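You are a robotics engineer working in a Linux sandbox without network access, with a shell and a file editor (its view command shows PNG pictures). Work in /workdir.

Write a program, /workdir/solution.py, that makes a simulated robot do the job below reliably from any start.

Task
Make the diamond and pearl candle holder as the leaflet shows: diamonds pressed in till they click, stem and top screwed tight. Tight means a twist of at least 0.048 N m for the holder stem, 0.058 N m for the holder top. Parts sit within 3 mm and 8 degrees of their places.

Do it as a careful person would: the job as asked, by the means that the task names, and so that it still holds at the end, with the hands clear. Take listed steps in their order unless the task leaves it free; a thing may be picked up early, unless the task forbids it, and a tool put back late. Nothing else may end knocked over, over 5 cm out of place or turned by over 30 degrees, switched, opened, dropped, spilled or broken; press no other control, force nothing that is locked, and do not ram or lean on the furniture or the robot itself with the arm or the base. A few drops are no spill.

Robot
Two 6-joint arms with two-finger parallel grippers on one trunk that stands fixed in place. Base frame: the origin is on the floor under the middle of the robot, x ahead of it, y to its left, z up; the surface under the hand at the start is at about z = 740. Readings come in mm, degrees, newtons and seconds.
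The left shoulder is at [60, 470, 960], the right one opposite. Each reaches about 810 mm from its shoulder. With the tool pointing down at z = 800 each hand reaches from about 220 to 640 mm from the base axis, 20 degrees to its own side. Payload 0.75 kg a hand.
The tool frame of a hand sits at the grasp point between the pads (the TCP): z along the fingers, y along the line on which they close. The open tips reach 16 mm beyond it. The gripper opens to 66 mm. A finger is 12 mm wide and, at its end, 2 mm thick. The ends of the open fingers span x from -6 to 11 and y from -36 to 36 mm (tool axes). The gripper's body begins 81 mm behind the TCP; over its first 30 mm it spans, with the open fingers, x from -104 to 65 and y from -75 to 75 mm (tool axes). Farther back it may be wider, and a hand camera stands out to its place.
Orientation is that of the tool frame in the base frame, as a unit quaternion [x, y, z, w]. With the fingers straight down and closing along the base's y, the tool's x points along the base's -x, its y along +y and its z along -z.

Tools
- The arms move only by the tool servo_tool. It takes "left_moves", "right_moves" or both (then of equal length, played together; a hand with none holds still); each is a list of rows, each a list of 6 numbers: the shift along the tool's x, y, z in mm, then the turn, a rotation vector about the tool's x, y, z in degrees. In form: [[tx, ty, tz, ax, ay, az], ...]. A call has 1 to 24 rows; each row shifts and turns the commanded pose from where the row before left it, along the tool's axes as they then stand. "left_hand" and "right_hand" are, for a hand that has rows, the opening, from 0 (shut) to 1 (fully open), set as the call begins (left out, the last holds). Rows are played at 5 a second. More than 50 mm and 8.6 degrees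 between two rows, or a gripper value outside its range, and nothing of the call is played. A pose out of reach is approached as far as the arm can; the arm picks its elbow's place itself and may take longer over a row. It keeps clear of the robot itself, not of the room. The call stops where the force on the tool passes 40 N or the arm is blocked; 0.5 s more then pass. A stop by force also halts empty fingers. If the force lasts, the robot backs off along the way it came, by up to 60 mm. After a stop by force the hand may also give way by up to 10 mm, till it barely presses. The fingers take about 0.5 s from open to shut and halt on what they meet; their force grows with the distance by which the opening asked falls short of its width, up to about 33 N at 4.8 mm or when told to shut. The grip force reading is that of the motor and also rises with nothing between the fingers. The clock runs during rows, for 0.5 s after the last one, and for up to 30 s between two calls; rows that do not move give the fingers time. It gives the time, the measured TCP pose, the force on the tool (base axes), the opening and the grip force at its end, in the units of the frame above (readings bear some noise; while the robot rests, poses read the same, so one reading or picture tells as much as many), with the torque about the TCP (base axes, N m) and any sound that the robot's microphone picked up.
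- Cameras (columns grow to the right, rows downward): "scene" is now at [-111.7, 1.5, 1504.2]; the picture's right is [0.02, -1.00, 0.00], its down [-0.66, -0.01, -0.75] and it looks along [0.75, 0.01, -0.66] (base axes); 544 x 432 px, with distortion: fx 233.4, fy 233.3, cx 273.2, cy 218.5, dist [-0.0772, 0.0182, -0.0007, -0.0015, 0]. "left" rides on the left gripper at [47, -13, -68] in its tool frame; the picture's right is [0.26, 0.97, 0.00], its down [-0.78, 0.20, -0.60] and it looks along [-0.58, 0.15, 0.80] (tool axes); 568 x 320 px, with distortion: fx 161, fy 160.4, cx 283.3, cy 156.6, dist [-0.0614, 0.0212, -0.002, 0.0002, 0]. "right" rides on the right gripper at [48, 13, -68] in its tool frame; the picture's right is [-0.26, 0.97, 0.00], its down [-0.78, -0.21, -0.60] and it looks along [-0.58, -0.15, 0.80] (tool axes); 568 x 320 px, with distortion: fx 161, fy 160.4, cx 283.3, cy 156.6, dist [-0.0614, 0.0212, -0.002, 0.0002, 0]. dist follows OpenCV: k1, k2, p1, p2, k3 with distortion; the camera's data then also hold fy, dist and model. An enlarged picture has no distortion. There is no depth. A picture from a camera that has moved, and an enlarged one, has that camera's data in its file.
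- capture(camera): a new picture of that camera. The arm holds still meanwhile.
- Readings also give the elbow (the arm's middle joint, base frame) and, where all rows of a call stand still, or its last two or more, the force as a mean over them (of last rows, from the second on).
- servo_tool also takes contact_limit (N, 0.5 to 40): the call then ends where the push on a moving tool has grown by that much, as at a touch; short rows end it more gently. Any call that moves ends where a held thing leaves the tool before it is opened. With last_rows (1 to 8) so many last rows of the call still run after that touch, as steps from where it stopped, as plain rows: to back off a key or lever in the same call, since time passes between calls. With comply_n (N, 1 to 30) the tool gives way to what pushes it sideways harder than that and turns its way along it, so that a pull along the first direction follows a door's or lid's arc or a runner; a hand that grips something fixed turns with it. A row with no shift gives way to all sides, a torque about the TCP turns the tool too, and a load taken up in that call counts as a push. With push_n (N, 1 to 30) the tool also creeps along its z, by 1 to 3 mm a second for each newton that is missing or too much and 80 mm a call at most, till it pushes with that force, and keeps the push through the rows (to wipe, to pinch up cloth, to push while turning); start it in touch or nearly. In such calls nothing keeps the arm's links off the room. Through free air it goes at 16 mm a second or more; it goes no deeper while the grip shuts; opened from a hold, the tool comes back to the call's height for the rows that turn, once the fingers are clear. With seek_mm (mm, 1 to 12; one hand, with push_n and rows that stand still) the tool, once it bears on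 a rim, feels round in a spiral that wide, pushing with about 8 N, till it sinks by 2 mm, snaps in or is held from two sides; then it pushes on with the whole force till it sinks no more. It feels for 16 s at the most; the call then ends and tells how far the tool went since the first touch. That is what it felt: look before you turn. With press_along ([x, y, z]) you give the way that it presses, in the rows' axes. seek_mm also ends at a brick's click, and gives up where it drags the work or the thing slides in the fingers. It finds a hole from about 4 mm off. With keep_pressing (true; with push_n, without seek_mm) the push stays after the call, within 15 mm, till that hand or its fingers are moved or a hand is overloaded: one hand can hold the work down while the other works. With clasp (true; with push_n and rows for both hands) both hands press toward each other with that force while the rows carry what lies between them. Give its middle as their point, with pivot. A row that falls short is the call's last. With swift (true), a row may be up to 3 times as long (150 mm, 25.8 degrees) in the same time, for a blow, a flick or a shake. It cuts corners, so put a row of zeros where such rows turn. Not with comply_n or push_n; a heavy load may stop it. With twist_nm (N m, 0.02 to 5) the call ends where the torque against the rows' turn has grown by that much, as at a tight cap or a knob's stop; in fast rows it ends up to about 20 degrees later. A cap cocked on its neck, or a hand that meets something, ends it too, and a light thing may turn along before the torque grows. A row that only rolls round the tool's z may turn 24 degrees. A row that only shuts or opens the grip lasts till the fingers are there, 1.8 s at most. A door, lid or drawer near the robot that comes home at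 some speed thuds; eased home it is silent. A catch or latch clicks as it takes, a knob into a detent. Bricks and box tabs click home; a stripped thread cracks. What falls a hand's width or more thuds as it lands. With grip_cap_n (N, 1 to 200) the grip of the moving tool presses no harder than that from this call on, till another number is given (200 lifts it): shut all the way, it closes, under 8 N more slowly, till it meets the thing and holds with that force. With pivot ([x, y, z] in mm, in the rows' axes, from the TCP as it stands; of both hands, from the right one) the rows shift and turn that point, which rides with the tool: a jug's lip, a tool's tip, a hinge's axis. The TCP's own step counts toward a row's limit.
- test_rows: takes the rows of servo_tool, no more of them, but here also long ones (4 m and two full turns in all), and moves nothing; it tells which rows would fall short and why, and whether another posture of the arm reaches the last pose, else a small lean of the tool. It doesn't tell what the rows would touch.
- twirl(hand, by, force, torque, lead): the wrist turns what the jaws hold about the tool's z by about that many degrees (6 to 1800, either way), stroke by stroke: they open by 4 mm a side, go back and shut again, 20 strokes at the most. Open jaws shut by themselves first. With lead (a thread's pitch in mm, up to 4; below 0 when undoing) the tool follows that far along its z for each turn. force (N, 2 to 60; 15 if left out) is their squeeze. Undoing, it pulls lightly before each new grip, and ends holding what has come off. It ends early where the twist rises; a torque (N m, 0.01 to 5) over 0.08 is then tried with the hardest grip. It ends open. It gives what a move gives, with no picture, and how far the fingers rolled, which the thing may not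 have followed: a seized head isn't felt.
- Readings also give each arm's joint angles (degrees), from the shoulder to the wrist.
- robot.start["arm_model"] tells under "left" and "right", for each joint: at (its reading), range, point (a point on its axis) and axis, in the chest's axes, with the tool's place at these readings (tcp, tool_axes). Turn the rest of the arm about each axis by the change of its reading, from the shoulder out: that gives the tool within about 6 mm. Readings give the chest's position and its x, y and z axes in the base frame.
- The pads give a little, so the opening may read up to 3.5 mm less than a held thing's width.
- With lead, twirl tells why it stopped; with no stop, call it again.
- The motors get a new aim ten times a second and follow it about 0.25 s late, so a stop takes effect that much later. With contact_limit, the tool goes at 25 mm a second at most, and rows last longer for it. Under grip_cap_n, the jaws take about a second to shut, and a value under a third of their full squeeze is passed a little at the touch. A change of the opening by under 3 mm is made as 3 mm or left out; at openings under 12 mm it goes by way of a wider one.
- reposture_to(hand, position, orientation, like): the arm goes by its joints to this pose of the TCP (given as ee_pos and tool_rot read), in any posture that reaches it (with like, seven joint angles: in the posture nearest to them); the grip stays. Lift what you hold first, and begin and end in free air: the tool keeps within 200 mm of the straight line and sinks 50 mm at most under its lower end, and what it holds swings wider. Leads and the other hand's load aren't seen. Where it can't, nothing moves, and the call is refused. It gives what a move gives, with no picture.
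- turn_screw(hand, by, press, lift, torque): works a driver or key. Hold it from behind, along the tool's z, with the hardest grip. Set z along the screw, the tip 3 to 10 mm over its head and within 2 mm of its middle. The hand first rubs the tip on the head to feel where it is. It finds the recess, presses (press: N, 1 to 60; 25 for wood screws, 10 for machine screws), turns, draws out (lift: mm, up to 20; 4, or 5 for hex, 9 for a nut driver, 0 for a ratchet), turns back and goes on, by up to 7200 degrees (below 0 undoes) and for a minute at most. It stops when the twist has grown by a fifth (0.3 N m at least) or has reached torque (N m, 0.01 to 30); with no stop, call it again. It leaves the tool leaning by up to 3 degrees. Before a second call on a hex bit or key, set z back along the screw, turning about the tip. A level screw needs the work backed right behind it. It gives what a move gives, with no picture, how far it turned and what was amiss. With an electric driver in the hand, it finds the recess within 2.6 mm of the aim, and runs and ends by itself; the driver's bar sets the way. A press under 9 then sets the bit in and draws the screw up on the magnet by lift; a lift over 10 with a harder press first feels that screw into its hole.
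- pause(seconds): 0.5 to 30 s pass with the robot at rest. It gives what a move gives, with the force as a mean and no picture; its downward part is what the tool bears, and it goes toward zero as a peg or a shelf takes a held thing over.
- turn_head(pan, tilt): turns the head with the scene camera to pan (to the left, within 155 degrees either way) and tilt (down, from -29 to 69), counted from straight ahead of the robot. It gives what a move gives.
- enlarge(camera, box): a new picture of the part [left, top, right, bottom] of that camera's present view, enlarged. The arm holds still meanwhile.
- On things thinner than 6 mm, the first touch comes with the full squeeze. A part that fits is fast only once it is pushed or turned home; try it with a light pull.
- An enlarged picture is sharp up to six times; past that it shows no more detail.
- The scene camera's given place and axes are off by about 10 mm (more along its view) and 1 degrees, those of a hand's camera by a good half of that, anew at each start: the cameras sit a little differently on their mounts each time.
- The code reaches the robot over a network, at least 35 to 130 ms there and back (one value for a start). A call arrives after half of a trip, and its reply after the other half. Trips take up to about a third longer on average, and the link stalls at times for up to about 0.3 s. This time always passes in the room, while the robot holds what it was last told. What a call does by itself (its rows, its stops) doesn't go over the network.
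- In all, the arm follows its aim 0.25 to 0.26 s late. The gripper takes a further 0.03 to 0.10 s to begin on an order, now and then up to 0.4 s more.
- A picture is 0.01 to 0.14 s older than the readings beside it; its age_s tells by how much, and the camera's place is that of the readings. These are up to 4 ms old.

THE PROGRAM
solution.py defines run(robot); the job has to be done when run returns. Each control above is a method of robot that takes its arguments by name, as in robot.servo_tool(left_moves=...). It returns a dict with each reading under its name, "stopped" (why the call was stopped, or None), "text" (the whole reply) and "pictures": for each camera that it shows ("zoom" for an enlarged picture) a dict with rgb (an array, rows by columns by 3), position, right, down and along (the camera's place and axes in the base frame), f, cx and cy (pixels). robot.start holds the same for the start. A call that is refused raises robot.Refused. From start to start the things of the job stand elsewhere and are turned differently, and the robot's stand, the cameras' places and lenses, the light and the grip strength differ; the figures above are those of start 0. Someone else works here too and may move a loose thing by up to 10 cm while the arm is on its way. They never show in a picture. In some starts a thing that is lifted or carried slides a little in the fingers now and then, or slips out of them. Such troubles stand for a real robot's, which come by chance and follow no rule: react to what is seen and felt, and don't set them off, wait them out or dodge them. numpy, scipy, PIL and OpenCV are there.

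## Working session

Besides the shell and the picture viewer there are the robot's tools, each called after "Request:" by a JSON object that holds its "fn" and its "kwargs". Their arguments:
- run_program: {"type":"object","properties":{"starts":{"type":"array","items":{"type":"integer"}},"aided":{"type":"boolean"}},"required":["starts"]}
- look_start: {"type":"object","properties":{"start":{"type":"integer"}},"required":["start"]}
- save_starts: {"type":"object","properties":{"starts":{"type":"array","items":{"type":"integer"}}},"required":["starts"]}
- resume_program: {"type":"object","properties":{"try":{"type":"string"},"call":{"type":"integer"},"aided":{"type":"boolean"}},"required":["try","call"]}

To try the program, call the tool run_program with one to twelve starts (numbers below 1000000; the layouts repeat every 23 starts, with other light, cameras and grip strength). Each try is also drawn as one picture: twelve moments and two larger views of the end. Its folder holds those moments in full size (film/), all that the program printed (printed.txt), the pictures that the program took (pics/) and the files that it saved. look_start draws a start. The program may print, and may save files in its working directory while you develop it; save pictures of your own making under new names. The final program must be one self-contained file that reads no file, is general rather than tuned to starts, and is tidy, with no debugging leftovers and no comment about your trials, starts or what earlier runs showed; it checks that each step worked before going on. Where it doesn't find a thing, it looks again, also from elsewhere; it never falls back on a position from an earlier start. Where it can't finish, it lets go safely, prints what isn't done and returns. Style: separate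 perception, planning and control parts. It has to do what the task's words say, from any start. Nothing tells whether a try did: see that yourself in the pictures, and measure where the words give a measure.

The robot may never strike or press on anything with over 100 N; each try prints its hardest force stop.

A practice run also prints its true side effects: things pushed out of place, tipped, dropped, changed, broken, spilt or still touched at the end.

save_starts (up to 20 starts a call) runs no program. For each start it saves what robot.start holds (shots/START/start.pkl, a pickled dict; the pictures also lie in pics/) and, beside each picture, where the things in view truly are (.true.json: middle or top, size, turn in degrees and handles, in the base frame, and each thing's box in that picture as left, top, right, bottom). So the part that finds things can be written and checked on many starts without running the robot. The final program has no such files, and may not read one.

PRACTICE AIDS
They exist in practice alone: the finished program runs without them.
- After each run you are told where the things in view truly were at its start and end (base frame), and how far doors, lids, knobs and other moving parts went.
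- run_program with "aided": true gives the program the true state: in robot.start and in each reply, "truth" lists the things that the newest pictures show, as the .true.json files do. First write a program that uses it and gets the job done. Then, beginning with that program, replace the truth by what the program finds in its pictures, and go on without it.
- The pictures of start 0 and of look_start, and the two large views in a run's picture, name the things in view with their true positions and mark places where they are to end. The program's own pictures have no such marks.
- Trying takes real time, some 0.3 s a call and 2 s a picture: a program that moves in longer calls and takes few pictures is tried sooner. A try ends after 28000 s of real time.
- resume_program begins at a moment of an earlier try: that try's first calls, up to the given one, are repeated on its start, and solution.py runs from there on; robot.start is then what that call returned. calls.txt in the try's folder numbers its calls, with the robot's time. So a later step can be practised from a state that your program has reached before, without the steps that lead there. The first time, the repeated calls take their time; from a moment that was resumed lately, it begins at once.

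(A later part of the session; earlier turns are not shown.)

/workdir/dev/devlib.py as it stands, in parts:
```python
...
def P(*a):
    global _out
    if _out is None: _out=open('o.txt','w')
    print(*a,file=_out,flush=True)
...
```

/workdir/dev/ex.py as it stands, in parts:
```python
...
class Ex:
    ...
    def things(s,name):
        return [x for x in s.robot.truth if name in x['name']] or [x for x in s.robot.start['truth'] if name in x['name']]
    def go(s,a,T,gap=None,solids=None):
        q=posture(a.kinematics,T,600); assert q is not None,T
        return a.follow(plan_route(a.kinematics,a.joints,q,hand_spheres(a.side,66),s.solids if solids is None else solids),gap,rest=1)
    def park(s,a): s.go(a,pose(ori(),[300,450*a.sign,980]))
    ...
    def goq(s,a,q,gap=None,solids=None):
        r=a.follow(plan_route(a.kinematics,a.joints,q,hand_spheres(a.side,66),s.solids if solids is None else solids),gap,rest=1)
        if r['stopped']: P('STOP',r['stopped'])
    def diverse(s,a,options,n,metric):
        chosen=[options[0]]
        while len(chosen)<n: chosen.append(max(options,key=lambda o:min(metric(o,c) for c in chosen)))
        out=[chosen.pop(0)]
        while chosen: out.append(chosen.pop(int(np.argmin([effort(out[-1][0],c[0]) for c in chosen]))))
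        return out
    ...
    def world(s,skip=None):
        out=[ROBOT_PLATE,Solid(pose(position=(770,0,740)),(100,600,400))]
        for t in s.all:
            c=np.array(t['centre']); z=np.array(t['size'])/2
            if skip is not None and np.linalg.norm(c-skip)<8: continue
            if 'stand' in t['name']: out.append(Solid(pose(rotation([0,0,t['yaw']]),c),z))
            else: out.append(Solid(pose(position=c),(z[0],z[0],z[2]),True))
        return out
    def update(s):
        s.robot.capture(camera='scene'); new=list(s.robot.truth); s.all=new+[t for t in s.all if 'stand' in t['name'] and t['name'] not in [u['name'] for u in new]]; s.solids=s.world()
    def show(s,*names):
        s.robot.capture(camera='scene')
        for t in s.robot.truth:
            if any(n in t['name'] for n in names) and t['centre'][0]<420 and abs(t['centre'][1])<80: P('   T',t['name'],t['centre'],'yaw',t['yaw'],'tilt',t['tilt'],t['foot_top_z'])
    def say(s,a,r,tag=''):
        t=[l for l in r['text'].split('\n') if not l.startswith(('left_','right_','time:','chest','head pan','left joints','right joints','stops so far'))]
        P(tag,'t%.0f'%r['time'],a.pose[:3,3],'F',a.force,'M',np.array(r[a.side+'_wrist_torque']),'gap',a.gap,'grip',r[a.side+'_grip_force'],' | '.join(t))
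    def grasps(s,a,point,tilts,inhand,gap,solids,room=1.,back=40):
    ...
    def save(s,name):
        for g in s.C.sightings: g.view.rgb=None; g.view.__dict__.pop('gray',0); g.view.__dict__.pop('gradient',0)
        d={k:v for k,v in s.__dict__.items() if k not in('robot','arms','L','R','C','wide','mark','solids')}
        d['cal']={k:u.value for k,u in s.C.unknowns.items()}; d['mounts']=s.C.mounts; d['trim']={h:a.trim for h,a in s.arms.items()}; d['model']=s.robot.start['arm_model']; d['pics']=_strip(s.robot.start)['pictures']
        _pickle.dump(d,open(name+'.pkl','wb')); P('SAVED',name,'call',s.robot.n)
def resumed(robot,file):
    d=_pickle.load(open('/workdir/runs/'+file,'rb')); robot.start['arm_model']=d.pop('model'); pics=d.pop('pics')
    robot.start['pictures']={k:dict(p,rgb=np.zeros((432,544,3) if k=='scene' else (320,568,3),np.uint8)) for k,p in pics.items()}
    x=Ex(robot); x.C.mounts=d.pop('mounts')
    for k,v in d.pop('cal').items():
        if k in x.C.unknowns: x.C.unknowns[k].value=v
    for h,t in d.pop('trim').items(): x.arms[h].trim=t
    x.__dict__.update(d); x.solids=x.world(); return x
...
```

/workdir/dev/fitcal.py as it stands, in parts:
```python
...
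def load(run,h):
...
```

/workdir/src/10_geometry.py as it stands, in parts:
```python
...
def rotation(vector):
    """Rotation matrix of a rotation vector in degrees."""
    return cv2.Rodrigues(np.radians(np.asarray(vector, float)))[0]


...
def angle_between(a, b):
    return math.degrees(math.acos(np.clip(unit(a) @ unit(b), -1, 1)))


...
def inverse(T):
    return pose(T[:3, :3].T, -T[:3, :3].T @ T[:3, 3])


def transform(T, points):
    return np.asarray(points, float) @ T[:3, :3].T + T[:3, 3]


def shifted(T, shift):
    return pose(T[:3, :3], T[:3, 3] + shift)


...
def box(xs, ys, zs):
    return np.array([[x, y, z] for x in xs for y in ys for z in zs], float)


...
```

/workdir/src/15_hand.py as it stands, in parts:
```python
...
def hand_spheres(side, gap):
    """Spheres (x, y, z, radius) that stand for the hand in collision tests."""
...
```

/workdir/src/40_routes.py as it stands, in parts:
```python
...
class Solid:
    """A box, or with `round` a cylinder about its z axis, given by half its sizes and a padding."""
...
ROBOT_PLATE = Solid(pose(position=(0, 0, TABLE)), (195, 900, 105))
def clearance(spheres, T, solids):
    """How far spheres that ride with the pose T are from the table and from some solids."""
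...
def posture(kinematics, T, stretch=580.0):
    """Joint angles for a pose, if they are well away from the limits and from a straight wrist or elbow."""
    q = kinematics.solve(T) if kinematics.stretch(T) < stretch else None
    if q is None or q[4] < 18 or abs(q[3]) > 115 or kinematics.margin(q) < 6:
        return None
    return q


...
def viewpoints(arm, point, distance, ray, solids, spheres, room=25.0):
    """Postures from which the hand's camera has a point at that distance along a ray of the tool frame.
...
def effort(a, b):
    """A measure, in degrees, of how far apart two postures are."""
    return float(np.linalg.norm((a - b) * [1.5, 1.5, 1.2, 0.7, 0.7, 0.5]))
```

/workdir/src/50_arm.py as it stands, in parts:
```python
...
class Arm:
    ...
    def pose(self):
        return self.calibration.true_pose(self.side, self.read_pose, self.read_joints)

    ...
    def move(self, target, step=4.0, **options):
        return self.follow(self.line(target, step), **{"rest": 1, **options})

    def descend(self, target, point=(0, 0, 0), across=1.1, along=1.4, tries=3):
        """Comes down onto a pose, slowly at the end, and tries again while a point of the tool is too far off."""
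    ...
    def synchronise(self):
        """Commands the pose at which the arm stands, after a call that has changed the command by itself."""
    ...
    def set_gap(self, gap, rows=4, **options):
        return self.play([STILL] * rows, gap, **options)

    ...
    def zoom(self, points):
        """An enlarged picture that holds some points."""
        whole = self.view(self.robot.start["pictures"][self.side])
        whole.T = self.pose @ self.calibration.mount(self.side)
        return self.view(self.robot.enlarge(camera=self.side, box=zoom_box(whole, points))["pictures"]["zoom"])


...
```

```bash
cd /workdir; cat dev/xb.sh dev/devlib.py dev/ex.py; echo ------; cat dev/e10.py; echo -----; cat dev/e12.py; echo ----; cat dev/e15.py
```

```text
#!/bin/bash
# build an experiment on top of src (without the task's run)
cd /workdir; cat $(ls src/*.py | grep -v 90_) dev/devlib.py dev/ex.py "$@" > solution.py; python3 -m py_compile solution.py
import pickle as _pickle, time as _time
np.set_printoptions(precision=2,suppress=True,linewidth=200)
DOWN=np.diag([-1.,1,-1])
def ori(yaw=0,pitch=0,roll=0): return rotation([0,0,yaw])@DOWN@rotation([0,pitch,0])@rotation([roll,0,0])
_out=None
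def P(*a):
    global _out
    if _out is None: _out=open('o.txt','w')
    print(*a,file=_out,flush=True)
def _strip(r):
    r=dict(r); r['pictures']={k:{a:b for a,b in p.items() if a!='rgb'} for k,p in (r.get('pictures') or {}).items()}; return r
class Logged:
    def __init__(s,robot):
        s._r=robot; s.start=robot.start; s.Refused=robot.Refused; s._f=open('log.pks','wb'); s.n=0; s.last=robot.start; s.truth=robot.start.get('truth'); s.time=0
        _pickle.dump(('start',{},_strip(robot.start)),s._f)
    def __getattr__(s,name):
        def call(**kw):
            s.n+=1
            try: r=getattr(s._r,name)(**kw)
            except s.Refused as e:
                _pickle.dump((name,kw,str(e)),s._f); s._f.flush(); raise
            _pickle.dump((name,kw,_strip(r)),s._f); s._f.flush(); s.last=r; s.time=r.get('time',s.time)
            if r.get('truth') is not None: s.truth=r['truth']
            return r
        return call
DS=Shape([box((-84.65,84.65),(-79.65,79.65),(0,15))],contrast=1,spacing=4); PS=Shape([box((-99.6,99.6),(-99.6,99.6),(0,12))],contrast=1,spacing=4)
class Ex:
    def __init__(s,robot,state=None):
        s.robot=r=Logged(robot); s.C=Calibration(r.start); s.arms={h:Arm(r,h,s.C) for h in SIDES}; s.L,s.R=s.arms['left'],s.arms['right']
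        s.solids=[ROBOT_PLATE,Solid(pose(position=(560,0,740)),(140,600,100)),Solid(pose(position=(760,0,740)),(100,600,400))]
    def things(s,name):
        return [x for x in s.robot.truth if name in x['name']] or [x for x in s.robot.start['truth'] if name in x['name']]
    def go(s,a,T,gap=None,solids=None):
        q=posture(a.kinematics,T,600); assert q is not None,T
        return a.follow(plan_route(a.kinematics,a.joints,q,hand_spheres(a.side,66),s.solids if solids is None else solids),gap,rest=1)
    def park(s,a): s.go(a,pose(ori(),[300,450*a.sign,980]))
    def aimed(s,a,point,dist,R,ray=(-.72,0,.69)):
        return pose(R,np.array(point)-R@(s.C.mount(a.side)[:3,3]+unit(ray)*dist))
    def scene(s,tiles=True):
        r=s.robot; r.turn_head(pan=0,tilt=48); w=s.C.place(View(r.capture(camera='scene')['pictures']['scene'],'scene')); s.wide=w; s.all=list(r.truth or [])
        if tiles:
            for x in(370,590):
                for y in(320,0,-320):
                    r.enlarge(camera='scene',box=zoom_box(w,box((x-120,x+120),(y-190,y+190),(750,))))
    def marks(s):
        s.mark={}
        for h,n,S in(('left','diamond stand',DS),('right','pearl stand',PS)):
            t=s.things(n)[0]; s.mark[h]=(s.C.add_landmark(flat_pose(*t['centre'][:2],t['yaw']+90),(.3,.3,.3)),S)
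    def sight(s,v,m,S):
        C=s.C; C.place(v); D=C.doubt(v,m); T=C.landmark(m); sd=np.sqrt(np.trace(D[3:,3:]))
        f=fit_shape([v],S,T,D*9,[r for r in(40,25,15,8,4) if r<5*sd]+[3,2,1.5]); f=fit_shape([v],S,f.T,(5,5,5,20,20,20),(2,1.5))
        P(v.camera,'sd %.1f sup %.2f n %d'%(sd,f.support,f.count),difference(f.T,T))
        if f.support>.45 and f.count>50: C.add(v,m,f)
    def goq(s,a,q,gap=None,solids=None):
        r=a.follow(plan_route(a.kinematics,a.joints,q,hand_spheres(a.side,66),s.solids if solids is None else solids),gap,rest=1)
        if r['stopped']: P('STOP',r['stopped'])
    def diverse(s,a,options,n,metric):
        chosen=[options[0]]
        while len(chosen)<n: chosen.append(max(options,key=lambda o:min(metric(o,c) for c in chosen)))
        out=[chosen.pop(0)]
        while chosen: out.append(chosen.pop(int(np.argmin([effort(out[-1][0],c[0]) for c in chosen]))))
        return out
    def sight(s,v,m,S):
        C=s.C; C.place(v); T=C.landmark(m); f=locate(v,S,T,C.doubt(v,m),1.5); f=fit_shape([v],S,f.T,(5,5,5,20,20,20),(2,1.5))
        P(v.camera,m,'sup %.2f n %d'%(f.support,f.count),difference(f.T,T))
        if f.support>.6 and f.count>80: C.add(v,m,f)
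    def fingers(s,a):
        v=a.zoom(transform(a.pose,box((0,),(-52,52),(-15,30)))); S=Shape(finger_ends(v.gap),contrast=1,spacing=.6)
        hid=lambda v,p:transform(inverse(v.hand),p)[:,2]<-15
        f=locate(v,S,v.hand,s.C.doubt(v,None),.5,hid); f=fit_shape([v],S,f.T,(5,5,5,20,20,20),(.6,.5),hid)
        P('fingers sup %.2f n %d'%(f.support,f.count),difference(f.T,v.hand))
        if f.support>.6: s.C.add(v,None,f)
    def calibrate(s,a,n=6):
        s.go(a,pose(ori(0,-15),[330,a.sign*330,900])); s.fingers(a)
        m,S=s.mark[a.side]; c=s.C.landmark(m)[:3,3]
        o=[v for d in(270,200) for v in viewpoints(a,c,d,(-.2,0,1),s.solids,hand_spheres(a.side,66)) if v[1][2]<-.6]
        for q,d in s.diverse(a,o,n,lambda u,v:effort(u[0],v[0])):
            s.goq(a,q); s.sight(a.zoom(transform(s.C.landmark(m),S.solids[0]*1.2)),m,S)
        P([s.C.unknowns[k,a.side].value for k in('offsets','bend','mount')])
    def world(s,skip=None):
        out=[ROBOT_PLATE,Solid(pose(position=(770,0,740)),(100,600,400))]
        for t in s.all:
            c=np.array(t['centre']); z=np.array(t['size'])/2
            if skip is not None and np.linalg.norm(c-skip)<8: continue
            if 'stand' in t['name']: out.append(Solid(pose(rotation([0,0,t['yaw']]),c),z))
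            else: out.append(Solid(pose(position=c),(z[0],z[0],z[2]),True))
        return out
    def update(s):
        s.robot.capture(camera='scene'); new=list(s.robot.truth); s.all=new+[t for t in s.all if 'stand' in t['name'] and t['name'] not in [u['name'] for u in new]]; s.solids=s.world()
    def show(s,*names):
        s.robot.capture(camera='scene')
        for t in s.robot.truth:
            if any(n in t['name'] for n in names) and t['centre'][0]<420 and abs(t['centre'][1])<80: P('   T',t['name'],t['centre'],'yaw',t['yaw'],'tilt',t['tilt'],t['foot_top_z'])
    def say(s,a,r,tag=''):
        t=[l for l in r['text'].split('\n') if not l.startswith(('left_','right_','time:','chest','head pan','left joints','right joints','stops so far'))]
        P(tag,'t%.0f'%r['time'],a.pose[:3,3],'F',a.force,'M',np.array(r[a.side+'_wrist_torque']),'gap',a.gap,'grip',r[a.side+'_grip_force'],' | '.join(t))
    def grasps(s,a,point,tilts,inhand,gap,solids,room=1.,back=40):
        out=[]
        for t in tilts:
            for yaw in range(0,360,10):
                R=ori(yaw,t); T=pose(R,point-R@inhand); q=posture(a.kinematics,T); up=posture(a.kinematics,shifted(T,Z*back))
                if q is None or up is None: continue
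                c=clearance(hand_spheres(a.side,gap),T,solids)
                if c>room: out.append((abs(t)*2+effort(a.joints,q)*.2-min(c,6)*5,T,t,yaw,c))
        out.sort(key=lambda o:o[0]); P('grasp',out[0][2:]); return out[0][1]
    def foot_fit(s,a,T,hidden=None):
        v=a.zoom(transform(T,circle(56,10,8))); f=locate(v,FOOT,T,np.diag([1e-3,1e-3,9,9,9,1]),.6,hidden); P('foot',f.T[:3,3],azimuth_of(f.T[:3,0]),f.support); return f.T
    def look_foot(s,a,T):
        o=viewpoints(a,T[:3,3],150,(-.15,0,1),s.solids,hand_spheres(a.side,66),20); s.goq(a,o[0][0]); return s.foot_fit(a,T)
    def save(s,name):
        for g in s.C.sightings: g.view.rgb=None; g.view.__dict__.pop('gray',0); g.view.__dict__.pop('gradient',0)
        d={k:v for k,v in s.__dict__.items() if k not in('robot','arms','L','R','C','wide','mark','solids')}
        d['cal']={k:u.value for k,u in s.C.unknowns.items()}; d['mounts']=s.C.mounts; d['trim']={h:a.trim for h,a in s.arms.items()}; d['model']=s.robot.start['arm_model']; d['pics']=_strip(s.robot.start)['pictures']
        _pickle.dump(d,open(name+'.pkl','wb')); P('SAVED',name,'call',s.robot.n)
def resumed(robot,file):
    d=_pickle.load(open('/workdir/runs/'+file,'rb')); robot.start['arm_model']=d.pop('model'); pics=d.pop('pics')
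    robot.start['pictures']={k:dict(p,rgb=np.zeros((432,544,3) if k=='scene' else (320,568,3),np.uint8)) for k,p in pics.items()}
    x=Ex(robot); x.C.mounts=d.pop('mounts')
    for k,v in d.pop('cal').items():
        if k in x.C.unknowns: x.C.unknowns[k].value=v
    for h,t in d.pop('trim').items(): x.arms[h].trim=t
    x.__dict__.update(d); x.solids=x.world(); return x
FOOT=Shape([lathe([(49.6,0),(49.6,7)],48)],[Rim(r,17.5,1,tuple(c)) for c in circle(31,0,6)[:,:2] for r in(8.8,6.5)]+[Rim(8.8,17.5,1),Rim(5.4,17.5,1)],spacing=1.5)
------
def run(robot):
    x=Ex(robot); r=x.robot; L,R=x.L,x.R
    for a in(L,R): x.park(a)
    x.scene(False); x.marks(); x.solids=x.world()
    x.calibrate(L,6); x.park(L); x.calibrate(R,6); x.update(); t=x.things('foot')[0]; F=flat_pose(*t['centre'][:2],t['yaw'])
    F=x.look_foot(R,F); x.F=F; x.save('s0')
    G=x.grasps(R,F[:3,3]+Z*14.5,(0,10,-10,20,-20,30,-30,40,-40),np.array([4,0,12.5]),28,x.world(np.array(t['centre'])))
    x.go(R,shifted(G,Z*35),28); F2=x.foot_fit(R,F); G=shifted(G,F2[:3,3]-F[:3,3]); F=F2; x.say(R,R.move(shifted(G,Z*10))); x.say(R,R.move(G,3),'down'); P(G[:3,3])
    x.say(R,R.set_gap(0,5),'shut'); held=inverse(R.pose)@F
    x.say(R,R.move(shifted(G,Z*30),6,rest=4),'lift'); R.zoom(transform(R.pose@held,circle(56,10,8))); r.capture(camera='scene'); P(x.things('foot'))
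    if R.gap<5: return
    best=None
    for yaw in range(0,360,10):
        T=flat_pose(335,0,yaw)@inverse(held); q=posture(R.kinematics,T)
        if q is not None and clearance(hand_spheres('right',28),T,[ROBOT_PLATE])>5 and (best is None or effort(q,R.joints)<best[0]): best=effort(q,R.joints),T,yaw
    G=best[1]; x.say(R,R.move(shifted(G,Z*30),20),'carry'); x.say(R,R.move(shifted(G,Z*8)));
    x.say(R,R.move(shifted(G,-Z*1),3),'down'); P(G[:3,3],best[2]); x.say(R,R.set_gap(28),'open'); R.move(shifted(R.pose,Z*50),10); x.park(R); x.update(); x.show('foot')
    t=x.things('foot')[0]; x.F=F=x.look_foot(L,flat_pose(*t['centre'][:2],t['yaw'])); x.save('s1')
    for n in range(2):
        d=min([t for t in x.all if 'diamond' in t['name'] and t['tilt']==0 and 'stand' not in t['name'] and t['centre'][0]>420],key=lambda t:np.linalg.norm(np.array(t['centre'])-L.kinematics.shoulder)); c=np.array(d['centre'])
        G=x.grasps(L,c+Z*3.5,(0,10,-10,20,-20),np.array([3.5,0,9]),34,x.world(c))
        x.go(L,shifted(G,Z*35),34); L.zoom(circle(18,c[2],8,c[:2])); L.move(shifted(G,Z*10)); x.say(L,L.move(G,3),'down'); P(G[:3,3])
        x.say(L,L.set_gap(0,5),'shut'); held=inverse(L.pose)@pose(position=c+Z*3.5); held[1,3]=0; P('held',held[:3,3])
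        x.say(L,L.move(shifted(G,Z*45),6,rest=4),'lift'); L.zoom(transform(L.pose@held,box(*[(-16,16)]*3)))
        k=np.argsort(transform(F,circle(31,0,6))[:,1])[-1-2*n]; S=lambda:transform(F,circle(31,18+6+10.5,6))[k]; G=x.grasps(L,S(),(0,),held[:3,3],30,[ROBOT_PLATE])
        x.go(L,shifted(G,Z*30)); F=x.foot_fit(L,F); G=shifted(G,S()-(G@held)[:3,3]); L.move(shifted(G,Z*8)); x.say(L,L.move(G,3),'above'); P(G[:3,3])
        for j in range(1,30):
            rep=L.play(L.rows_to(shifted(L.command,-Z*1.5))+[STILL]*2); x.say(L,rep,j)
            if j%4==0: x.show('diamond','foot')
            if 'click' in rep['text'] or rep['stopped'] or (n==0 and L.force[2]>9): break
        x.show('diamond','foot'); L.synchronise(); L.set_gap(32); L.move(shifted(L.pose,Z*50),10); x.show('diamond','foot'); x.F=F=x.foot_fit(L,F); x.update(); x.save('s%d'%(2+n))
-----
def run(robot):
    x=resumed(robot,'015_start3/s3.pkl'); r=x.robot; L,R=x.L,x.R; F=x.F
    ks=np.argsort(transform(F,circle(31,0,6))[:,1])
    for k in(ks[-1],ks[-3]):
        c=transform(F,circle(31,0,6))[k]; c[2]=F[2,3]+37.3
        G=x.grasps(L,c,(0,),np.array([4.2,0,15.7]),0,[ROBOT_PLATE])
        x.go(L,shifted(G,Z*20),0); x.say(L,L.move(shifted(G,Z*2),3),'down'); P(G[:3,3])
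        x.say(L,L.play([STILL]*12,push_n=20),'push'); x.show('diamond','foot'); L.synchronise(); L.move(shifted(G,Z*25))
    t=x.things('stem')[0]; c=np.array(t['centre']); c[2]=822
    G=x.grasps(L,c,(0,),np.array([3.5,0,4]),30,x.world(np.array(t['centre'])))
    x.go(L,shifted(G,Z*30),30); L.zoom(box((c[0]-15,c[0]+15),(c[1]-15,c[1]+15),(750,840))); x.say(L,L.move(G,3),'down'); P(G[:3,3]); x.say(L,L.set_gap(0,5),'shut')
    held=inverse(L.pose)@pose(position=[c[0],c[1],748]); held[1,3]=0; P('held',held[:3,3])
    x.say(L,L.move(shifted(G,Z*30),4),'lift'); x.update(); P(x.things('stem')); L.zoom(transform(L.pose@held,box((-12,12),(-12,12),(-5,90))))
    G=x.grasps(L,F[:3,3]+Z*17.5,(0,),held[:3,3],8,[ROBOT_PLATE]); x.goq(L,posture(L.kinematics,shifted(G,Z*40),600),None,x.solids+[Solid(pose(position=(450,100,740)),(200,200,120))]); F=x.foot_fit(L,F)
    G=shifted(G,F[:3,3]+Z*17.5-(G@held)[:3,3]); x.say(L,L.move(shifted(G,Z*5),3),'above'); P(G[:3,3]); x.show('stem','foot'); L.zoom(transform(F,circle(25,18,8)))
    x.say(L,L.move(shifted(G,-Z*3),2),'in'); x.show('stem','foot')
    x.say(L,L.play([STILL]*8,push_n=5),'push'); x.show('stem','foot'); x.F=F; x.held=held; x.save('s4')
    for k in range(4):
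        x.say(L,L.take(r.twirl(hand='left',by=360,lead=1.0,force=15)),'twirl'); x.show('stem','foot')
    x.save('s5')
----
def run(robot):
    x=resumed(robot,'020_start3/s8.pkl'); r=x.robot; L,R=x.L,x.R; F=x.F
    def yaws():
        r.capture(camera='scene'); t={u['name']:u for u in r.truth}; s,f=t['holder stem'],t['holder foot']; return 'stem',s['centre'],s['yaw'],s['tilt'],s['foot_top_z'],'foot',f['centre'],f['yaw'],f['tilt'],'rel',wrap(s['yaw']-f['yaw'])
    def about(angle,step,**o):
        T=L.pose; c=transform(T,[X0,0,0]); path=[L.kinematics.solve(pose(T[:3,:3]@rotation([0,0,a]),c)@pose(position=[-X0,0,0]),L.joints) for a in np.linspace(0,angle,int(abs(angle)/step)+1)[1:]]
        off=L.order-L.joints; return L.play([w for q in path for w in L.rows_for(q+off)],**o)
    X0=3.5
    L.synchronise(); L.set_gap(18); P(*yaws())
    for tw in(.04,.04,.06,.08,.1,.13,.16,.2,.3):
        s=[u for u in r.truth if u['name']=='holder stem'][0]['centre']; L.spin(-150-L.joints[5]*L.kinematics.signs[5]); Rr=ori(azimuth_of(-L.pose[:3,0])); T=pose(Rr,np.array([s[0]+.5,s[1],815])-Rr@[X0,0,0]); L.descend(T)
        x.say(L,L.set_gap(0,4),'shut'); L.press(12,rows=2,rest=1); a=L.joints[5]
        rep=about(170 if tw<.05 else 45,7.5 if tw<.05 else 2.5,twist_nm=tw); x.say(L,rep,'tw %.2f turned %.0f'%(tw,a-L.joints[5])); P('    ',*yaws())
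        if L.command is None: L.synchronise()
        else: L.press(-12,rows=1,rest=0)
        L.set_gap(18,3); P('    ',*yaws())
    x.save('s9')
```

```bash
cd /workdir; cat dev/lib.py; cat dev/tile.py; ls runs; python3 -c "
import json;d=json.load(open('shots/3/pics/000_scene.true.json'));print(json.dumps(d)[:2500])"; ls shots/3 shots/3/pics
```

```text
# offline access to the sources
import glob,json,pickle,sys,os,time
exec(''.join(open(f).read() for f in sorted(glob.glob('/workdir/src/*.py'))),globals())
np.set_printoptions(precision=2,suppress=True,linewidth=200)
def picture(png):
    d=json.load(open(png[:-4]+'.json')); d['rgb']=cv2.imread(png)[...,::-1].copy(); return d
def old_views(run,h):
    L=pickle.load(open(f'/workdir/runs/{run}/log.pkl','rb')); out=[]; last={}
    fs=sorted(glob.glob(f'/workdir/runs/{run}/pics/*.png')); fs=[f for f in fs if '/000_' not in f]; i=0
    for n,kw,r,c in L:
        if 'left_ee_pos' in r: last=r
        if n in('capture','enlarge'):
            f=fs[i]; i+=1
            if kw['camera']==h: out.append(View(picture(f),h,np.array(last[h+'_ee_pos']),np.array(last[h+'_joint angles'])[Kinematics.JOINTS],last[h+'_finger_gap']))
    st=dict(L[0][2]); st['pictures']={k:picture(f'/workdir/runs/{run}/pics/000_{k}.png') for k in('left','right','scene')}
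    return st,out
def draw(view,items,scale=1):
    im=cv2.resize(view.rgb[...,::-1],None,fx=scale,fy=scale,interpolation=cv2.INTER_CUBIC)
    for px,c in items:
        for u in px:
            if np.all(np.abs(u)<1e4): cv2.circle(im,tuple(np.rint(((u+.5)*scale-.5)*16).astype(int)),10,c,-1,cv2.LINE_AA,4)
    return im
def sheet(ims,cols,out='/tmp/t.png',labels=None):
    h=max(i.shape[0] for i in ims); w=max(i.shape[1] for i in ims); S=np.zeros((h*-(-len(ims)//cols),w*cols,3),np.uint8)
    for k,i in enumerate(ims):
        y,x=k//cols*h,k%cols*w; S[y:y+i.shape[0],x:x+i.shape[1]]=i
        if labels: cv2.putText(S,str(labels[k]),(x+2,y+12),0,.42,(0,255,255),1,cv2.LINE_AA)
    cv2.imwrite(out,S)
def load_log(run):
    out=[]; f=open(f'/workdir/runs/{run}/log.pks','rb')
    while 1:
        try: out.append(pickle.load(f))
        except EOFError: return out
def full_log(run):
    L=load_log(run); fs=[f for f in sorted(glob.glob(f'/workdir/runs/{run}/pics/*.png'),key=lambda f:int(os.path.basename(f).split('_')[0])) if '/000_' not in f]; k=0
    for i,(n,kw,r) in enumerate(L):
        if isinstance(r,str): continue
        for c,p in r['pictures'].items():
            if i==0: p['file']=f'/workdir/runs/{run}/pics/000_{c}.png'
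            elif k<len(fs): p['file']=fs[k]; k+=1
    return L
def with_rgb(r):
    r=dict(r); r['pictures']={k:dict(p,rgb=cv2.imread(p['file'])[...,::-1].copy()) for k,p in r['pictures'].items()}; return r
def run_views(run):
    L=full_log(run); st=with_rgb(L[0][2]); last=st; out=[]
    for i,(n,kw,r) in enumerate(L):
        if isinstance(r,str): continue
        if 'left_ee_pos' in r: last=r
        if n in('capture','enlarge'):
            h=kw['camera']; p=list(with_rgb(r)['pictures'].values())[0]
            v=View(p,h) if h=='scene' else View(p,h,np.array(last[h+'_ee_pos']),np.array(last[h+'_joint angles'])[Kinematics.JOINTS],last[h+'_finger_gap'])
            v.i=i; v.zoomed=n=='enlarge'; v.truth=r.get('truth'); v.file=p['file']; out.append(v)
    return st,out
from scipy.optimize import least_squares
DS=Shape([box((-84.65,84.65),(-79.65,79.65),(0,15))],contrast=1,spacing=4); PS=Shape([box((-99.6,99.6),(-99.6,99.6),(0,12))],contrast=1,spacing=4)
def calibrated(run):
    st,vs=run_views(run); C=Calibration(st); tr=[v for v in vs if v.camera=='scene'][0].truth+st['truth']; mk={}
    for h,n,S in(('left','diamond stand',DS),('right','pearl stand',PS)):
        t=[t for t in tr if t['name']==n][0]; m=mk[h]=C.add_landmark(flat_pose(*t['centre'][:2],t['yaw']+90),(.3,.3,.3))
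        for v in vs:
            if v.camera==h and not v.zoomed:
                C.place(v); D=C.doubt(v,m); T=C.landmark(m); sd=np.sqrt(np.trace(D[3:,3:]))
                f=fit_shape([v],S,T,D*9,[r for r in(40,25,15,8,4) if r<5*sd]+[3,2,1.5]); f=fit_shape([v],S,f.T,(5,5,5,20,20,20),(2,1.5))
                if f.support>.45 and f.count>50: C.add(v,m,f)
    for v in vs: C.place(v)
    return C,vs,tr,mk
def score(v,S,T,hidden=None):
    c=visible_contour(v,S,T,hidden)
    return np.log1p(edge_strength(v,c.pixels[None],c.normals[None],c.contrast[None])/2).sum(),len(c)
def tune(make,p,items,doubt,rounds=3,span=1.,reaches=(1.5,1,.6,.5),hidden=None,fixed=()):
    # items: [views,T]
    p=dict(p)
    for it in range(rounds):
        S=make(**p)
        for i in items: f=fit_shape(i[0],S,i[1],doubt,reaches,hidden); i[1]=f.T; i[2:]=[f.support]
        for k in p:
            if k in fixed: continue
            g=np.linspace(-span,span,11); sc=[]
            for d in g:
                S=make(**{**p,k:p[k]+d}); a=np.sum([score(v,S,i[1],hidden) for i in items for v in i[0]],0); sc.append(a[0]/a[1])
            p[k]=round(p[k]+g[np.argmax(sc)],2)
        span*=.55; print(p,round(max(sc),3),'support',np.mean([i[2] for i in items]).round(2),flush=True)
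    return p
import sys,cv2,numpy as np
# usage: tile.py out cols scale files...
out,cols,sc=sys.argv[1],int(sys.argv[2]),float(sys.argv[3])
fs=sys.argv[4:]
ims=[cv2.imread(f) for f in fs]
ims=[cv2.resize(i,None,fx=sc,fy=sc,interpolation=cv2.INTER_AREA if sc<1 else cv2.INTER_CUBIC) for i in ims]
H=max(i.shape[0] for i in ims);W=max(i.shape[1] for i in ims)
rows=(len(ims)+cols-1)//cols
o=np.zeros((rows*H,cols*W,3),np.uint8)
for k,(i,f) in enumerate(zip(ims,fs)):
    cv2.putText(i,f.split('/')[-1][:-4],(3,12),0,0.4,(0,255,255),1)
    o[k//cols*H:k//cols*H+i.shape[0],k%cols*W:k%cols*W+i.shape[1]]=i
cv2.imwrite(out,o)
002_start0
003_start0
004_start0
005_start2
005_start7
006_start2
007_start2
008_start2
009_start11
009_start2
009_start3
010_start2
010_start3
010_start7
011_start2
012_start2
013_start2
014_start2
014_start3
014_start8
015_start3
016_start3
017_start3
018_start3
019_start3
020_start3
021_start3
{"time_s": 0.0, "things": [{"name": "holder foot", "centre": [469.0, -4.0, 749.0], "size": [100.0, 100.0, 18.0], "yaw": -172.0, "tilt": 0, "foot_top_z": [740.0, 758.0], "box": [249, 234, 275, 256]}, {"name": "large white pearl", "centre": [493.0, -123.0, 762.0], "size": [22.0, 23.0, 21.0], "yaw": -108.0, "tilt": 0, "foot_top_z": [752.0, 773.0], "box": [290, 232, 296, 239]}, {"name": "large pink pearl", "centre": [587.0, -206.0, 762.0], "size": [22.0, 23.0, 21.0], "yaw": -138.0, "tilt": 0, "foot_top_z": [752.0, 773.0], "box": [307, 213, 313, 219]}, {"name": "large white pearl", "centre": [483.0, -356.0, 750.0], "size": [22.0, 23.0, 21.0], "yaw": 44.0, "tilt": 0, "foot_top_z": [740.0, 761.0], "box": [350, 232, 356, 238]}, {"name": "pearl band", "centre": [584.0, -313.0, 755.0], "size": [57.0, 57.0, 14.0], "yaw": 134.0, "tilt": 17, "foot_top_z": [737.0, 773.0], "box": [329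, 211, 343, 222]}, {"name": "votive candle", "centre": [506.0, -267.0, 779.0], "size": [36.0, 36.0, 55.0], "yaw": 104.0, "tilt": 0, "foot_top_z": [752.0, 807.0], "box": [325, 222, 336, 235]}, {"name": "large diamond", "centre": [599.0, 356.0, 749.0], "size": [21.0, 22.0, 27.0], "yaw": -87.0, "tilt": 63, "foot_top_z": [733.0, 764.0], "box": [169, 220, 176, 226]}, {"name": "large diamond", "centre": [465.0, 220.0, 761.0], "size": [21.0, 22.0, 27.0], "yaw": -90.0, "tilt": 0, "foot_top_z": [748.0, 775.0], "box": [197, 243, 203, 249]}, {"name": "large diamond", "centre": [465.0, 168.0, 761.0], "size": [21.0, 22.0, 27.0], "yaw": -90.0, "tilt": 0, "foot_top_z": [748.0, 775.0], "box": [212, 242, 218, 248]}, {"name": "large diamond", "centre": [457.0, 335.0, 749.0], "size": [21.0, 22.0, 27.0], "yaw": 53.0, "tilt": 63, "foot_top_z": [731.0, 767.0], "box": [168, 248, 174, 256]}, {"name": "large diamond", "centre": [626.0, 168.0, 753.0], "size": [21.0, 22.0, 27.0], "yaw": -34.0, "tilt": 180, "foot_top_z": [740.0, 767.0], "box": [216, 213, 222, 219]}, {"name": "large diamond", "centre": [515.0, 168.0, 761.0], "size": [21.0, 22.0, 27.0], "yaw": -90.0, "tilt": 0, "foot_top_z": [748.0, 775.0], "box": [213, 232, 219, 238]}, {"name": "holder stem", "centre": [575.0, 220.0, 793.0], "size": [18.0, 18.0, 89.0], "yaw": -90.0, "tilt": 0, "foot_top_z": [748.0, 837.0], "box": [199, 210, 207, 226]}, {"name": "holder top", "centre": [520.0, 107.0, 764.0], "size": [52.0, 52.0, 48.0], "yaw": -113.0, "tilt": 0, "foot_top_z": [740.0, 788.0], "box": [225, 225, 239, 239]}, {"name": "pearl stand", "centre": [535.0, -203.0, 7
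shots/3:
pics
start.pkl

shots/3/pics:
000_left.json
000_left.png
000_left.true.json
000_right.json
000_right.png
000_right.true.json
000_scene.json
000_scene.png
000_scene.true.json
```

```bash
cd /workdir; python3 - <<'E'
import json
ab={'holder foot':'F','large white pearl':'w','large pink pearl':'p','pearl band':'B','votive candle':'C','large diamond':'d','holder stem':'S','holder top':'T','pearl stand':'PS','diamond stand':'DS'}
for s in range(20):
    d=json.load(open(f'shots/{s}/pics/000_scene.true.json'))['things']
    o=[]
    for t in d:
        n=ab.get(t['name'],t['name'][:6]); c=t['centre']
        if n=='d' and t['tilt']==0 and c[2]==761: o.append('d.'); continue
        o.append('%s(%d,%d,%d%s)'%(n,c[0],c[1],c[2]-740,('/%d'%t['tilt']) if t['tilt'] else (' y%d'%t['yaw'] if n in('PS','DS') else '')))
    print(s,' '.join(o))
E
```

```text
0 F(524,-93,9) w(456,-255,22) p(441,-326,22) w(522,-368,22) B(602,-350,19) C(540,-424,27) d(506,285,10/90) d. d(344,57,10/90) d(486,211,13/114) d(423,141,10/90) d. S(584,118,53) T(566,-268,36) PS(535,-303,10 y-80) DS(529,120,7 y-91)
1 F(555,-149,9) w(465,-290,22) p(465,-350,22) w(557,-350,22) B(582,-436,19) C(462,-491,27) d(508,174,10/90) d(409,-15,10/90) d. d(556,243,10/90) d. d(531,-36,9/63) S(575,70,53) T(541,-286,36) DS(520,70,7 y-90) PS(535,-350,10 y-90)
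2 F(556,-10,9) w(495,-126,11/67) p(600,-304,22) w(443,-329,22) B(531,-312,19) C(510,-379,27) d(518,331,10/90) d. d. d(533,278,10/90) d(382,137,10/90) d. S(575,170,53) T(593,-195,36) PS(535,-250,10 y-90) DS(520,170,7 y-90)
3 F(469,-4,9) w(493,-123,22) p(587,-206,22) w(483,-356,10) B(584,-313,15/17) C(506,-267,39) d(599,356,9/63) d. d. d(457,335,9/63) d(626,168,13/180) d. S(575,220,53) T(520,107,24) PS(535,-203,10 y-85) DS(520,220,7 y-90)
4 F(574,-21,9) w(536,-212,22) p(501,-381,11/90) w(565,-319,22) B(640,-384,7) C(598,-241,39) d(588,277,10/90) d. d. d(559,334,10/90) d(475,126,14/122) d(639,27,10/90) S(625,170,53) T(623,-164,36) DS(570,170,7 y-90)
5 F(527,37,9) w(514,-54,11/113) p(395,-278,10/180) w(452,-327,10) B(537,-269,19) C(590,-192,39) d(497,352,10/90) d. d(333,171,10/90) d(574,340,10/90) d. d. S(575,220,53) T(569,-104,36) PS(535,-200,10 y-90) DS(520,220,7 y-90)
6 F(466,-73,9) w(546,-278,22) p(501,-348,22) w(463,-314,22) B(448,-452,7) C(523,-426,27) d(467,271,10/90) d(486,17,13/180) d(609,30,10/90) d(515,305,10/90) d. d(590,-118,10/90) S(575,120,53) T(575,-222,36) DS(520,120,7 y-90)
7 F(504,-50,9) w(465,-158,22) p(520,-259,22) w(452,-254,22) B(604,-348,19) C(454,-396,18/90) d(438,306,10/90) d(410,149,13/180) d. d(486,312,10/90) d. d(543,47,10/90) S(575,170,53) T(535,-154,36) DS(520,170,7 y-90) PS(535,-250,10 y-90)
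8 F(512,-13,9) w(647,-191,10) p(508,-303,22) w(600,-383,10) B(443,-361,14/15) C(516,-408,27) d(602,287,10/90) d(406,227,9/63) d(613,157,13/116) d(494,314,10/90) d(454,67,13/180) d(595,40,10/90) S(575,170,53) T(570,-152,36) DS(520,170,7 y-90) PS(535,-250,10 y-90)
9 F(498,15,9) w(515,-171,22) p(556,-317,10) w(636,-324,10) B(486,-239,19) C(579,-250,39) d(592,359,10/90) d(442,143,9/63) d. d(506,367,10/90) d. d(643,-41,10/90) S(625,220,53) T(634,31,24) DS(570,220,7 y-90)
10 F(462,63,9) w(500,-108,22) p(482,-305,10) w(534,-307,10) B(427,-160,18/24) C(594,-232,39) d(514,414,10/90) d(412,186,10/90) d(657,241,10/90) d(612,380,10/90) d(425,353,9/63) d(565,143,10/90) S(575,270,53) T(573,-36,24) DS(520,270,7 y-90) PS(531,-154,10 y-93)
11 F(463,159,9) w(451,-18,22) p(469,-225,10) w(525,-195,22) B(436,-143,19) C(605,-226,27) d(326,367,10/90) d(412,329,13/180) d. d(504,436,10/90) d. d. S(575,320,53) T(552,25,23/45) DS(520,320,7 y-90)
12 F(534,18,9) w(632,-184,22) p(612,-328,10) w(531,-251,22) B(551,-358,7) C(451,-340,18/90) d(519,352,10/90) d(499,118,10/90) d(341,136,10/90) d(604,340,9/63) d. d(551,119,10/90) S(575,220,53) T(577,-105,36) DS(520,220,7 y-90) PS(534,-186,10 y-88)
13 F(460,-12,9) w(516,-180,22) p(606,-201,22) w(469,-316,11/90) B(604,-303,18/25) C(521,-331,27) d(521,358,10/90) d(409,133,10/90) d(392,181,9/63) d(588,359,10/90) d(316,179,10/90) d(590,-55,10/90) S(575,220,53) T(523,-118,36) DS(520,220,7 y-90)
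14 F(446,65,9) w(500,-124,22) p(442,-293,10) w(466,-242,22) B(551,-215,19) C(539,-282,27) d(492,360,14/122) d. d. d(633,296,10/90) d(632,158,10/90) d(528,175,10/90) S(575,270,53) T(577,-19,24) DS(520,270,7 y-90) PS(525,-147,10 y-90)
15 F(524,-23,9) w(454,-201,22) p(465,-250,22) w(455,-363,10) B(523,-334,19) C(604,-381,27) d(432,309,10/90) d. d(460,27,10/90) d(509,266,14/122) d. d(575,64,10/90) S(575,170,53) T(559,-134,24) DS(520,170,7 y-90) PS(535,-250,10 y-90)
16 F(568,-83,9) w(538,-212,22) p(482,-447,10) w(559,-311,22) B(488,-378,16/21) C(611,-452,27) d(460,131,14/143) d. d(426,86,10/90) d(580,290,10/90) d(687,126,10/90) d. S(625,120,53) T(615,-212,36) DS(570,120,7 y-90) PS(584,-298,10 y-93)
17 F(447,-23,9) w(599,-181,22) p(457,-186,22) w(541,-193,22) B(533,-270,19) C(468,-355,18/90) d(436,327,10/90) d(434,222,14/122) d. d(604,340,10/90) d. d(593,56,10/90) S(587,217,53) T(586,-112,36) DS(532,213,7 y-85) PS(535,-200,10 y-90)
18 F(468,21,9) w(662,-199,11/113) p(471,-191,22) w(521,-324,11/90) B(449,-322,7) C(523,-230,39) d(441,339,9/63) d. d. d(451,361,10/90) d(624,289,9/63) d(575,130,10/90) S(575,220,53) T(547,-144,36) DS(520,220,7 y-90) PS(541,-193,10 y-92)
19 F(473,-43,9) w(478,-167,22) p(523,-326,22) w(460,-386,10) B(451,-243,19) C(552,-254,39) d(579,297,10/90) d(427,155,14/120) d(593,40,10/90) d(439,317,10/90) d. d(574,-6,10/90) S(575,170,53) T(593,-195,36) DS(520,170,7 y-90) PS(535,-250,10 y-90)
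```

```bash
cd /workdir; ls runs/014_start3/pics | head -40; python3 dev/tile.py /tmp/t.png 3 1 runs/014_start3/pics/00[2-7]_*.png
```

```text
000_left.json
000_left.png
000_right.json
000_right.png
000_scene.json
000_scene.png
007_scene.json
007_scene.png
008_zoom.json
008_zoom.png
009_zoom.json
009_zoom.png
010_zoom.json
010_zoom.png
011_zoom.json
011_zoom.png
012_zoom.json
012_zoom.png
013_zoom.json
013_zoom.png
015_zoom.json
015_zoom.png
018_zoom.json
018_zoom.png
020_zoom.json
020_zoom.png
023_zoom.json
023_zoom.png
025_zoom.json
025_zoom.png
028_zoom.json
028_zoom.png
030_zoom.json
030_zoom.png
032_zoom.json
032_zoom.png
035_zoom.json
035_zoom.png
037_zoom.json
037_zoom.png
```

```bash
cd /workdir; python3 dev/tile.py /tmp/t.png 3 1 runs/014_start3/pics/0{11,12,13,08,09,10}_zoom.png
```

```text
(no output)
```

View /tmp/t.png

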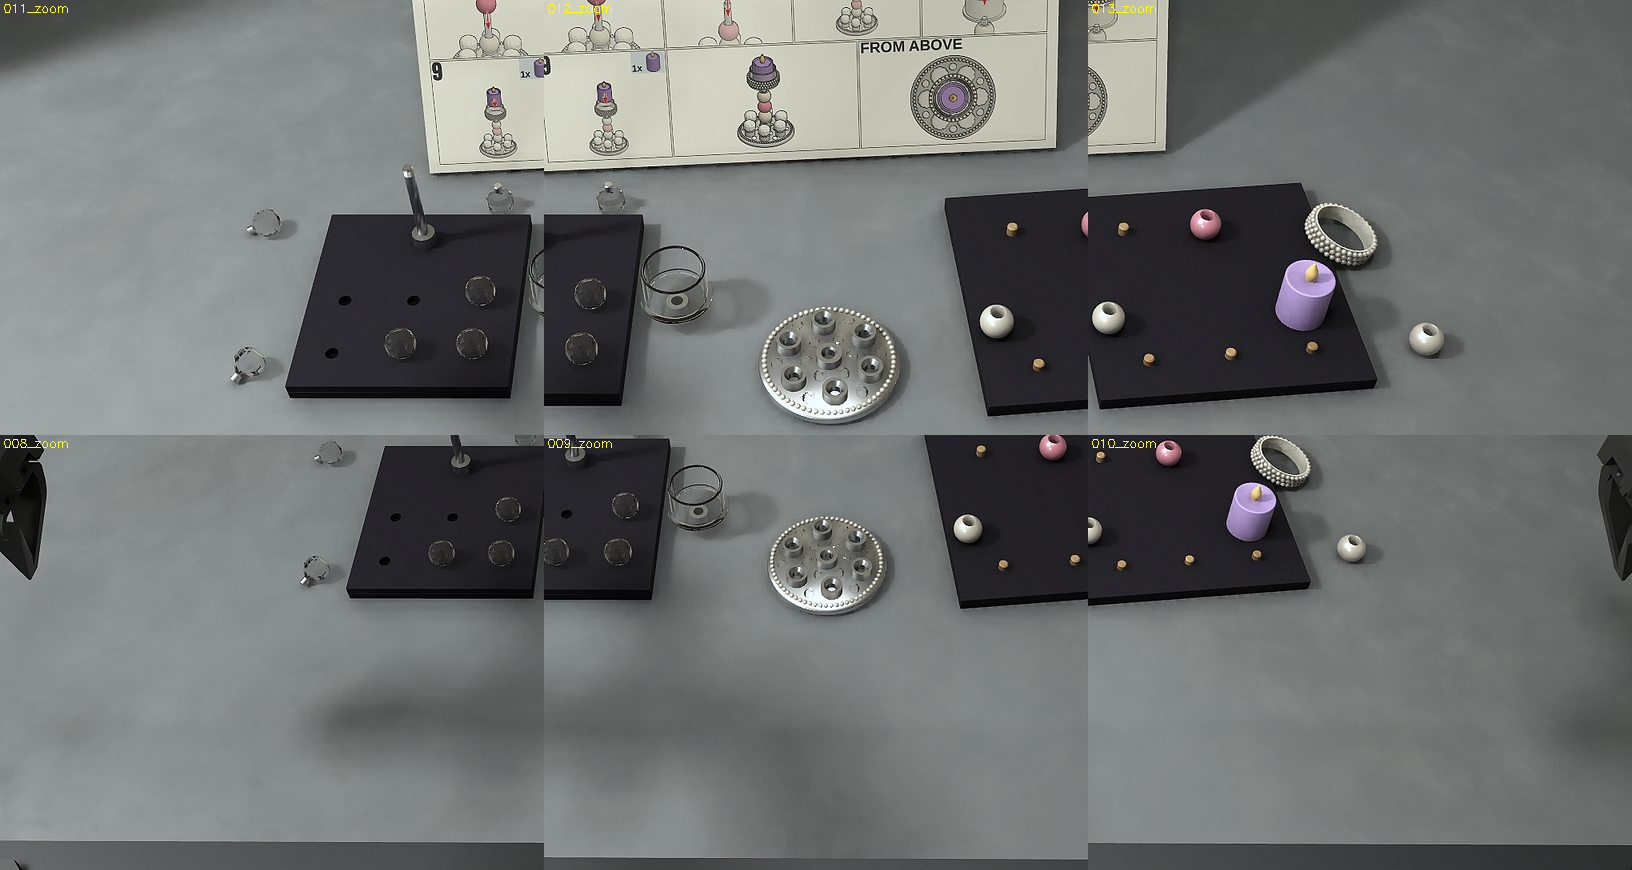

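```bash
cd /workdir; cat > dev/e16.py <<'E'
def run(robot):
    x=resumed(robot,'021_start3/s9.pkl'); r=x.robot; L,R=x.L,x.R; F=x.F
    L.synchronise(); L.move(shifted(L.pose,Z*50),10); x.update(); x.park(L); x.update()
    st=x.things('stem')[0]; S=np.array([*st['centre'][:2],839.]); P('stem',st)
    def views(a,c,rad,n=2,d=130):
        o=viewpoints(a,c,d,(-.15,0,1),x.solids,hand_spheres(a.side,66),15)
        for q,_ in x.diverse(a,o[:40],n,lambda u,v:angle_between(u[1],v[1])):
            x.goq(a,q,66); a.zoom(c+box(*[(-rad,rad)]*3))
    views(R,S-Z*40,50,3,150)
    order=[min(x.things('white pearl'),key=lambda t:t['centre'][2]*-1),x.things('pink')[0],min(x.things('white pearl'),key=lambda t:t['centre'][2])]
    for n,t in enumerate(order):
        c=np.array(t['centre']); c[2]+=.5; views(R,c,16)
        G=x.grasps(R,c,(0,10,-10,20,-20,30,-30),np.array([3.5,0,8]),36,x.world(c))
        x.go(R,shifted(G,Z*35),36); R.zoom(c+box(*[(-16,16)]*3)); x.say(R,R.descend(G),'down'); P(G[:3,3])
        x.say(R,R.set_gap(0,5),'shut'); held=inverse(R.pose)@pose(position=c); held[1,3]=0; P('held',held[:3,3])
        x.say(R,R.move(shifted(G,Z*45),6,rest=2),'lift'); R.zoom(transform(R.pose@held,box(*[(-16,16)]*3)))
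        best=[]
        for yaw in range(0,360,10):
            T=pose(rotation([0,0,yaw]),S+Z*12)@inverse(held); q=posture(R.kinematics,T); q2=posture(R.kinematics,shifted(T,-Z*75))
            if q is not None and q2 is not None and clearance(hand_spheres('right',30),shifted(T,-Z*75),[ROBOT_PLATE])>5: best.append((effort(q,R.joints),T,yaw))
        G=min(best,key=lambda b:b[0])[1]
        x.go(R,shifted(G,Z*15),None,[Solid(s.T,s.half,s.round,15) for s in x.solids]); x.say(R,R.descend(G,held[:3,3]),'above'); P(G[:3,3]); R.zoom(S+box(*[(-25,25)]*3)); x.show('pearl','stem')
        seat=775+21*n
        for z in(846,842,838,834,828,815,800,seat+4):
            if z<seat+4: continue
            x.say(R,R.move(shifted(G,Z*(z-851)),3),z)
        x.show('pearl','stem','foot'); x.say(R,R.set_gap(30),'open'); x.show('pearl','stem','foot'); R.move(shifted(G,Z*20),10); x.update(); x.save('p%d'%n)
    views(R,S-Z*40,50,2,150); x.park(R)
    t=x.things('top')[0]; c=np.array(t['centre']); views(L,c,36,4,150); x.save('p3')
E
dev/xb.sh dev/e16.py
```

```text
(no output)
```

Request:
{"fn": "resume_program", "kwargs": {"try": "021_start3", "call": 329, "aided": true}}

```text
start 3: the program crashed; ended at 477 s after 16 calls; force stops 0; side effects: none; picture: runs/022_start3/film.png
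truly, at the start (base frame, mm): holder foot middle [469.0, -4.0, 749.0], turned -172.0 degrees; large white pearl middle [493.0, -123.0, 762.0], turned -108.0 degrees; large pink pearl middle [587.0, -206.0, 762.0], turned -138.0 degrees; large white pearl middle [483.0, -356.0, 750.0], turned 44.0 degrees; pearl band middle [584.0, -313.0, 755.0], turned 134.0 degrees; votive candle middle [506.0, -267.0, 779.0], turned 104.0 degrees; large diamond middle [599.0, 356.0, 749.0], turned -87.0 degrees; large diamond middle [465.0, 220.0, 761.0], turned -90.0 degrees; large diamond middle [465.0, 168.0, 761.0], turned -90.0 degrees; large diamond middle [457.0, 335.0, 749.0], turned 53.0 degrees; large diamond middle [626.0, 168.0, 753.0], turned -34.0 degrees; large diamond middle [515.0, 168.0, 761.0], turned -90.0 degrees; holder stem middle [575.0, 220.0, 793.0], turned -90.0 degrees; holder top middle [520.0, 107.0, 764.0], turned -113.0 degrees; pearl stand middle [535.0, -203.0, 750.0], turned -85.0 degrees; diamond stand middle [520.0, 220.0, 747.0], turned -90.0 degrees
truly, at the end (base frame, mm): holder foot middle [330.0, 4.0, 749.0], turned -179.0 degrees; large white pearl middle [493.0, -123.0, 762.0], turned -108.0 degrees; large pink pearl middle [587.0, -206.0, 762.0], turned -138.0 degrees; large white pearl middle [483.0, -356.0, 750.0], turned 44.0 degrees; pearl band middle [584.0, -313.0, 755.0], turned 134.0 degrees; votive candle middle [506.0, -267.0, 779.0], turned 104.0 degrees; large diamond middle [599.0, 356.0, 749.0], turned -87.0 degrees; large diamond middle [345.0, 31.0, 763.0], turned -168.0 degrees; large diamond middle [314.0, 30.0, 764.0], turned -151.0 degrees; large diamond middle [457.0, 335.0, 749.0], turned 53.0 degrees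; large diamond middle [626.0, 168.0, 753.0], turned -34.0 degrees; large diamond middle [515.0, 168.0, 761.0], turned -90.0 degrees; holder stem middle [330.0, 4.0, 794.0], turned 160.0 degrees; holder top middle [520.0, 107.0, 764.0], turned -113.0 degrees; pearl stand middle [535.0, -203.0, 750.0], turned -85.0 degrees; candle holder leaflet middle [771.0, 28.0, 873.0], turned -86.0 degrees
Traceback (most recent call last):
  File "solution.py", line 1093, in run
    G=x.grasps(R,c,(0,10,-10,20,-20,30,-30),np.array([3.5,0,8]),36,x.world(c))
  File "solution.py", line 1062, in grasps
    out.sort(key=lambda o:o[0]); P('grasp',out[0][2:]); return out[0][1]
                                           ~~~^^^
IndexError: list index out of range
```

```bash
cd /workdir; python3 - <<'E'
s=open('dev/ex.py').read()
s=s.replace("            if 'stand' in t['name']: out","            if 'pearl stand' in t['name']: c=np.array([c[0],c[1],746.]); z[2]=6\n            if 'stand' in t['name']: out")
open('dev/ex.py','w').write(s)
E
dev/xb.sh dev/e16.py
```

```text
(no output)
```

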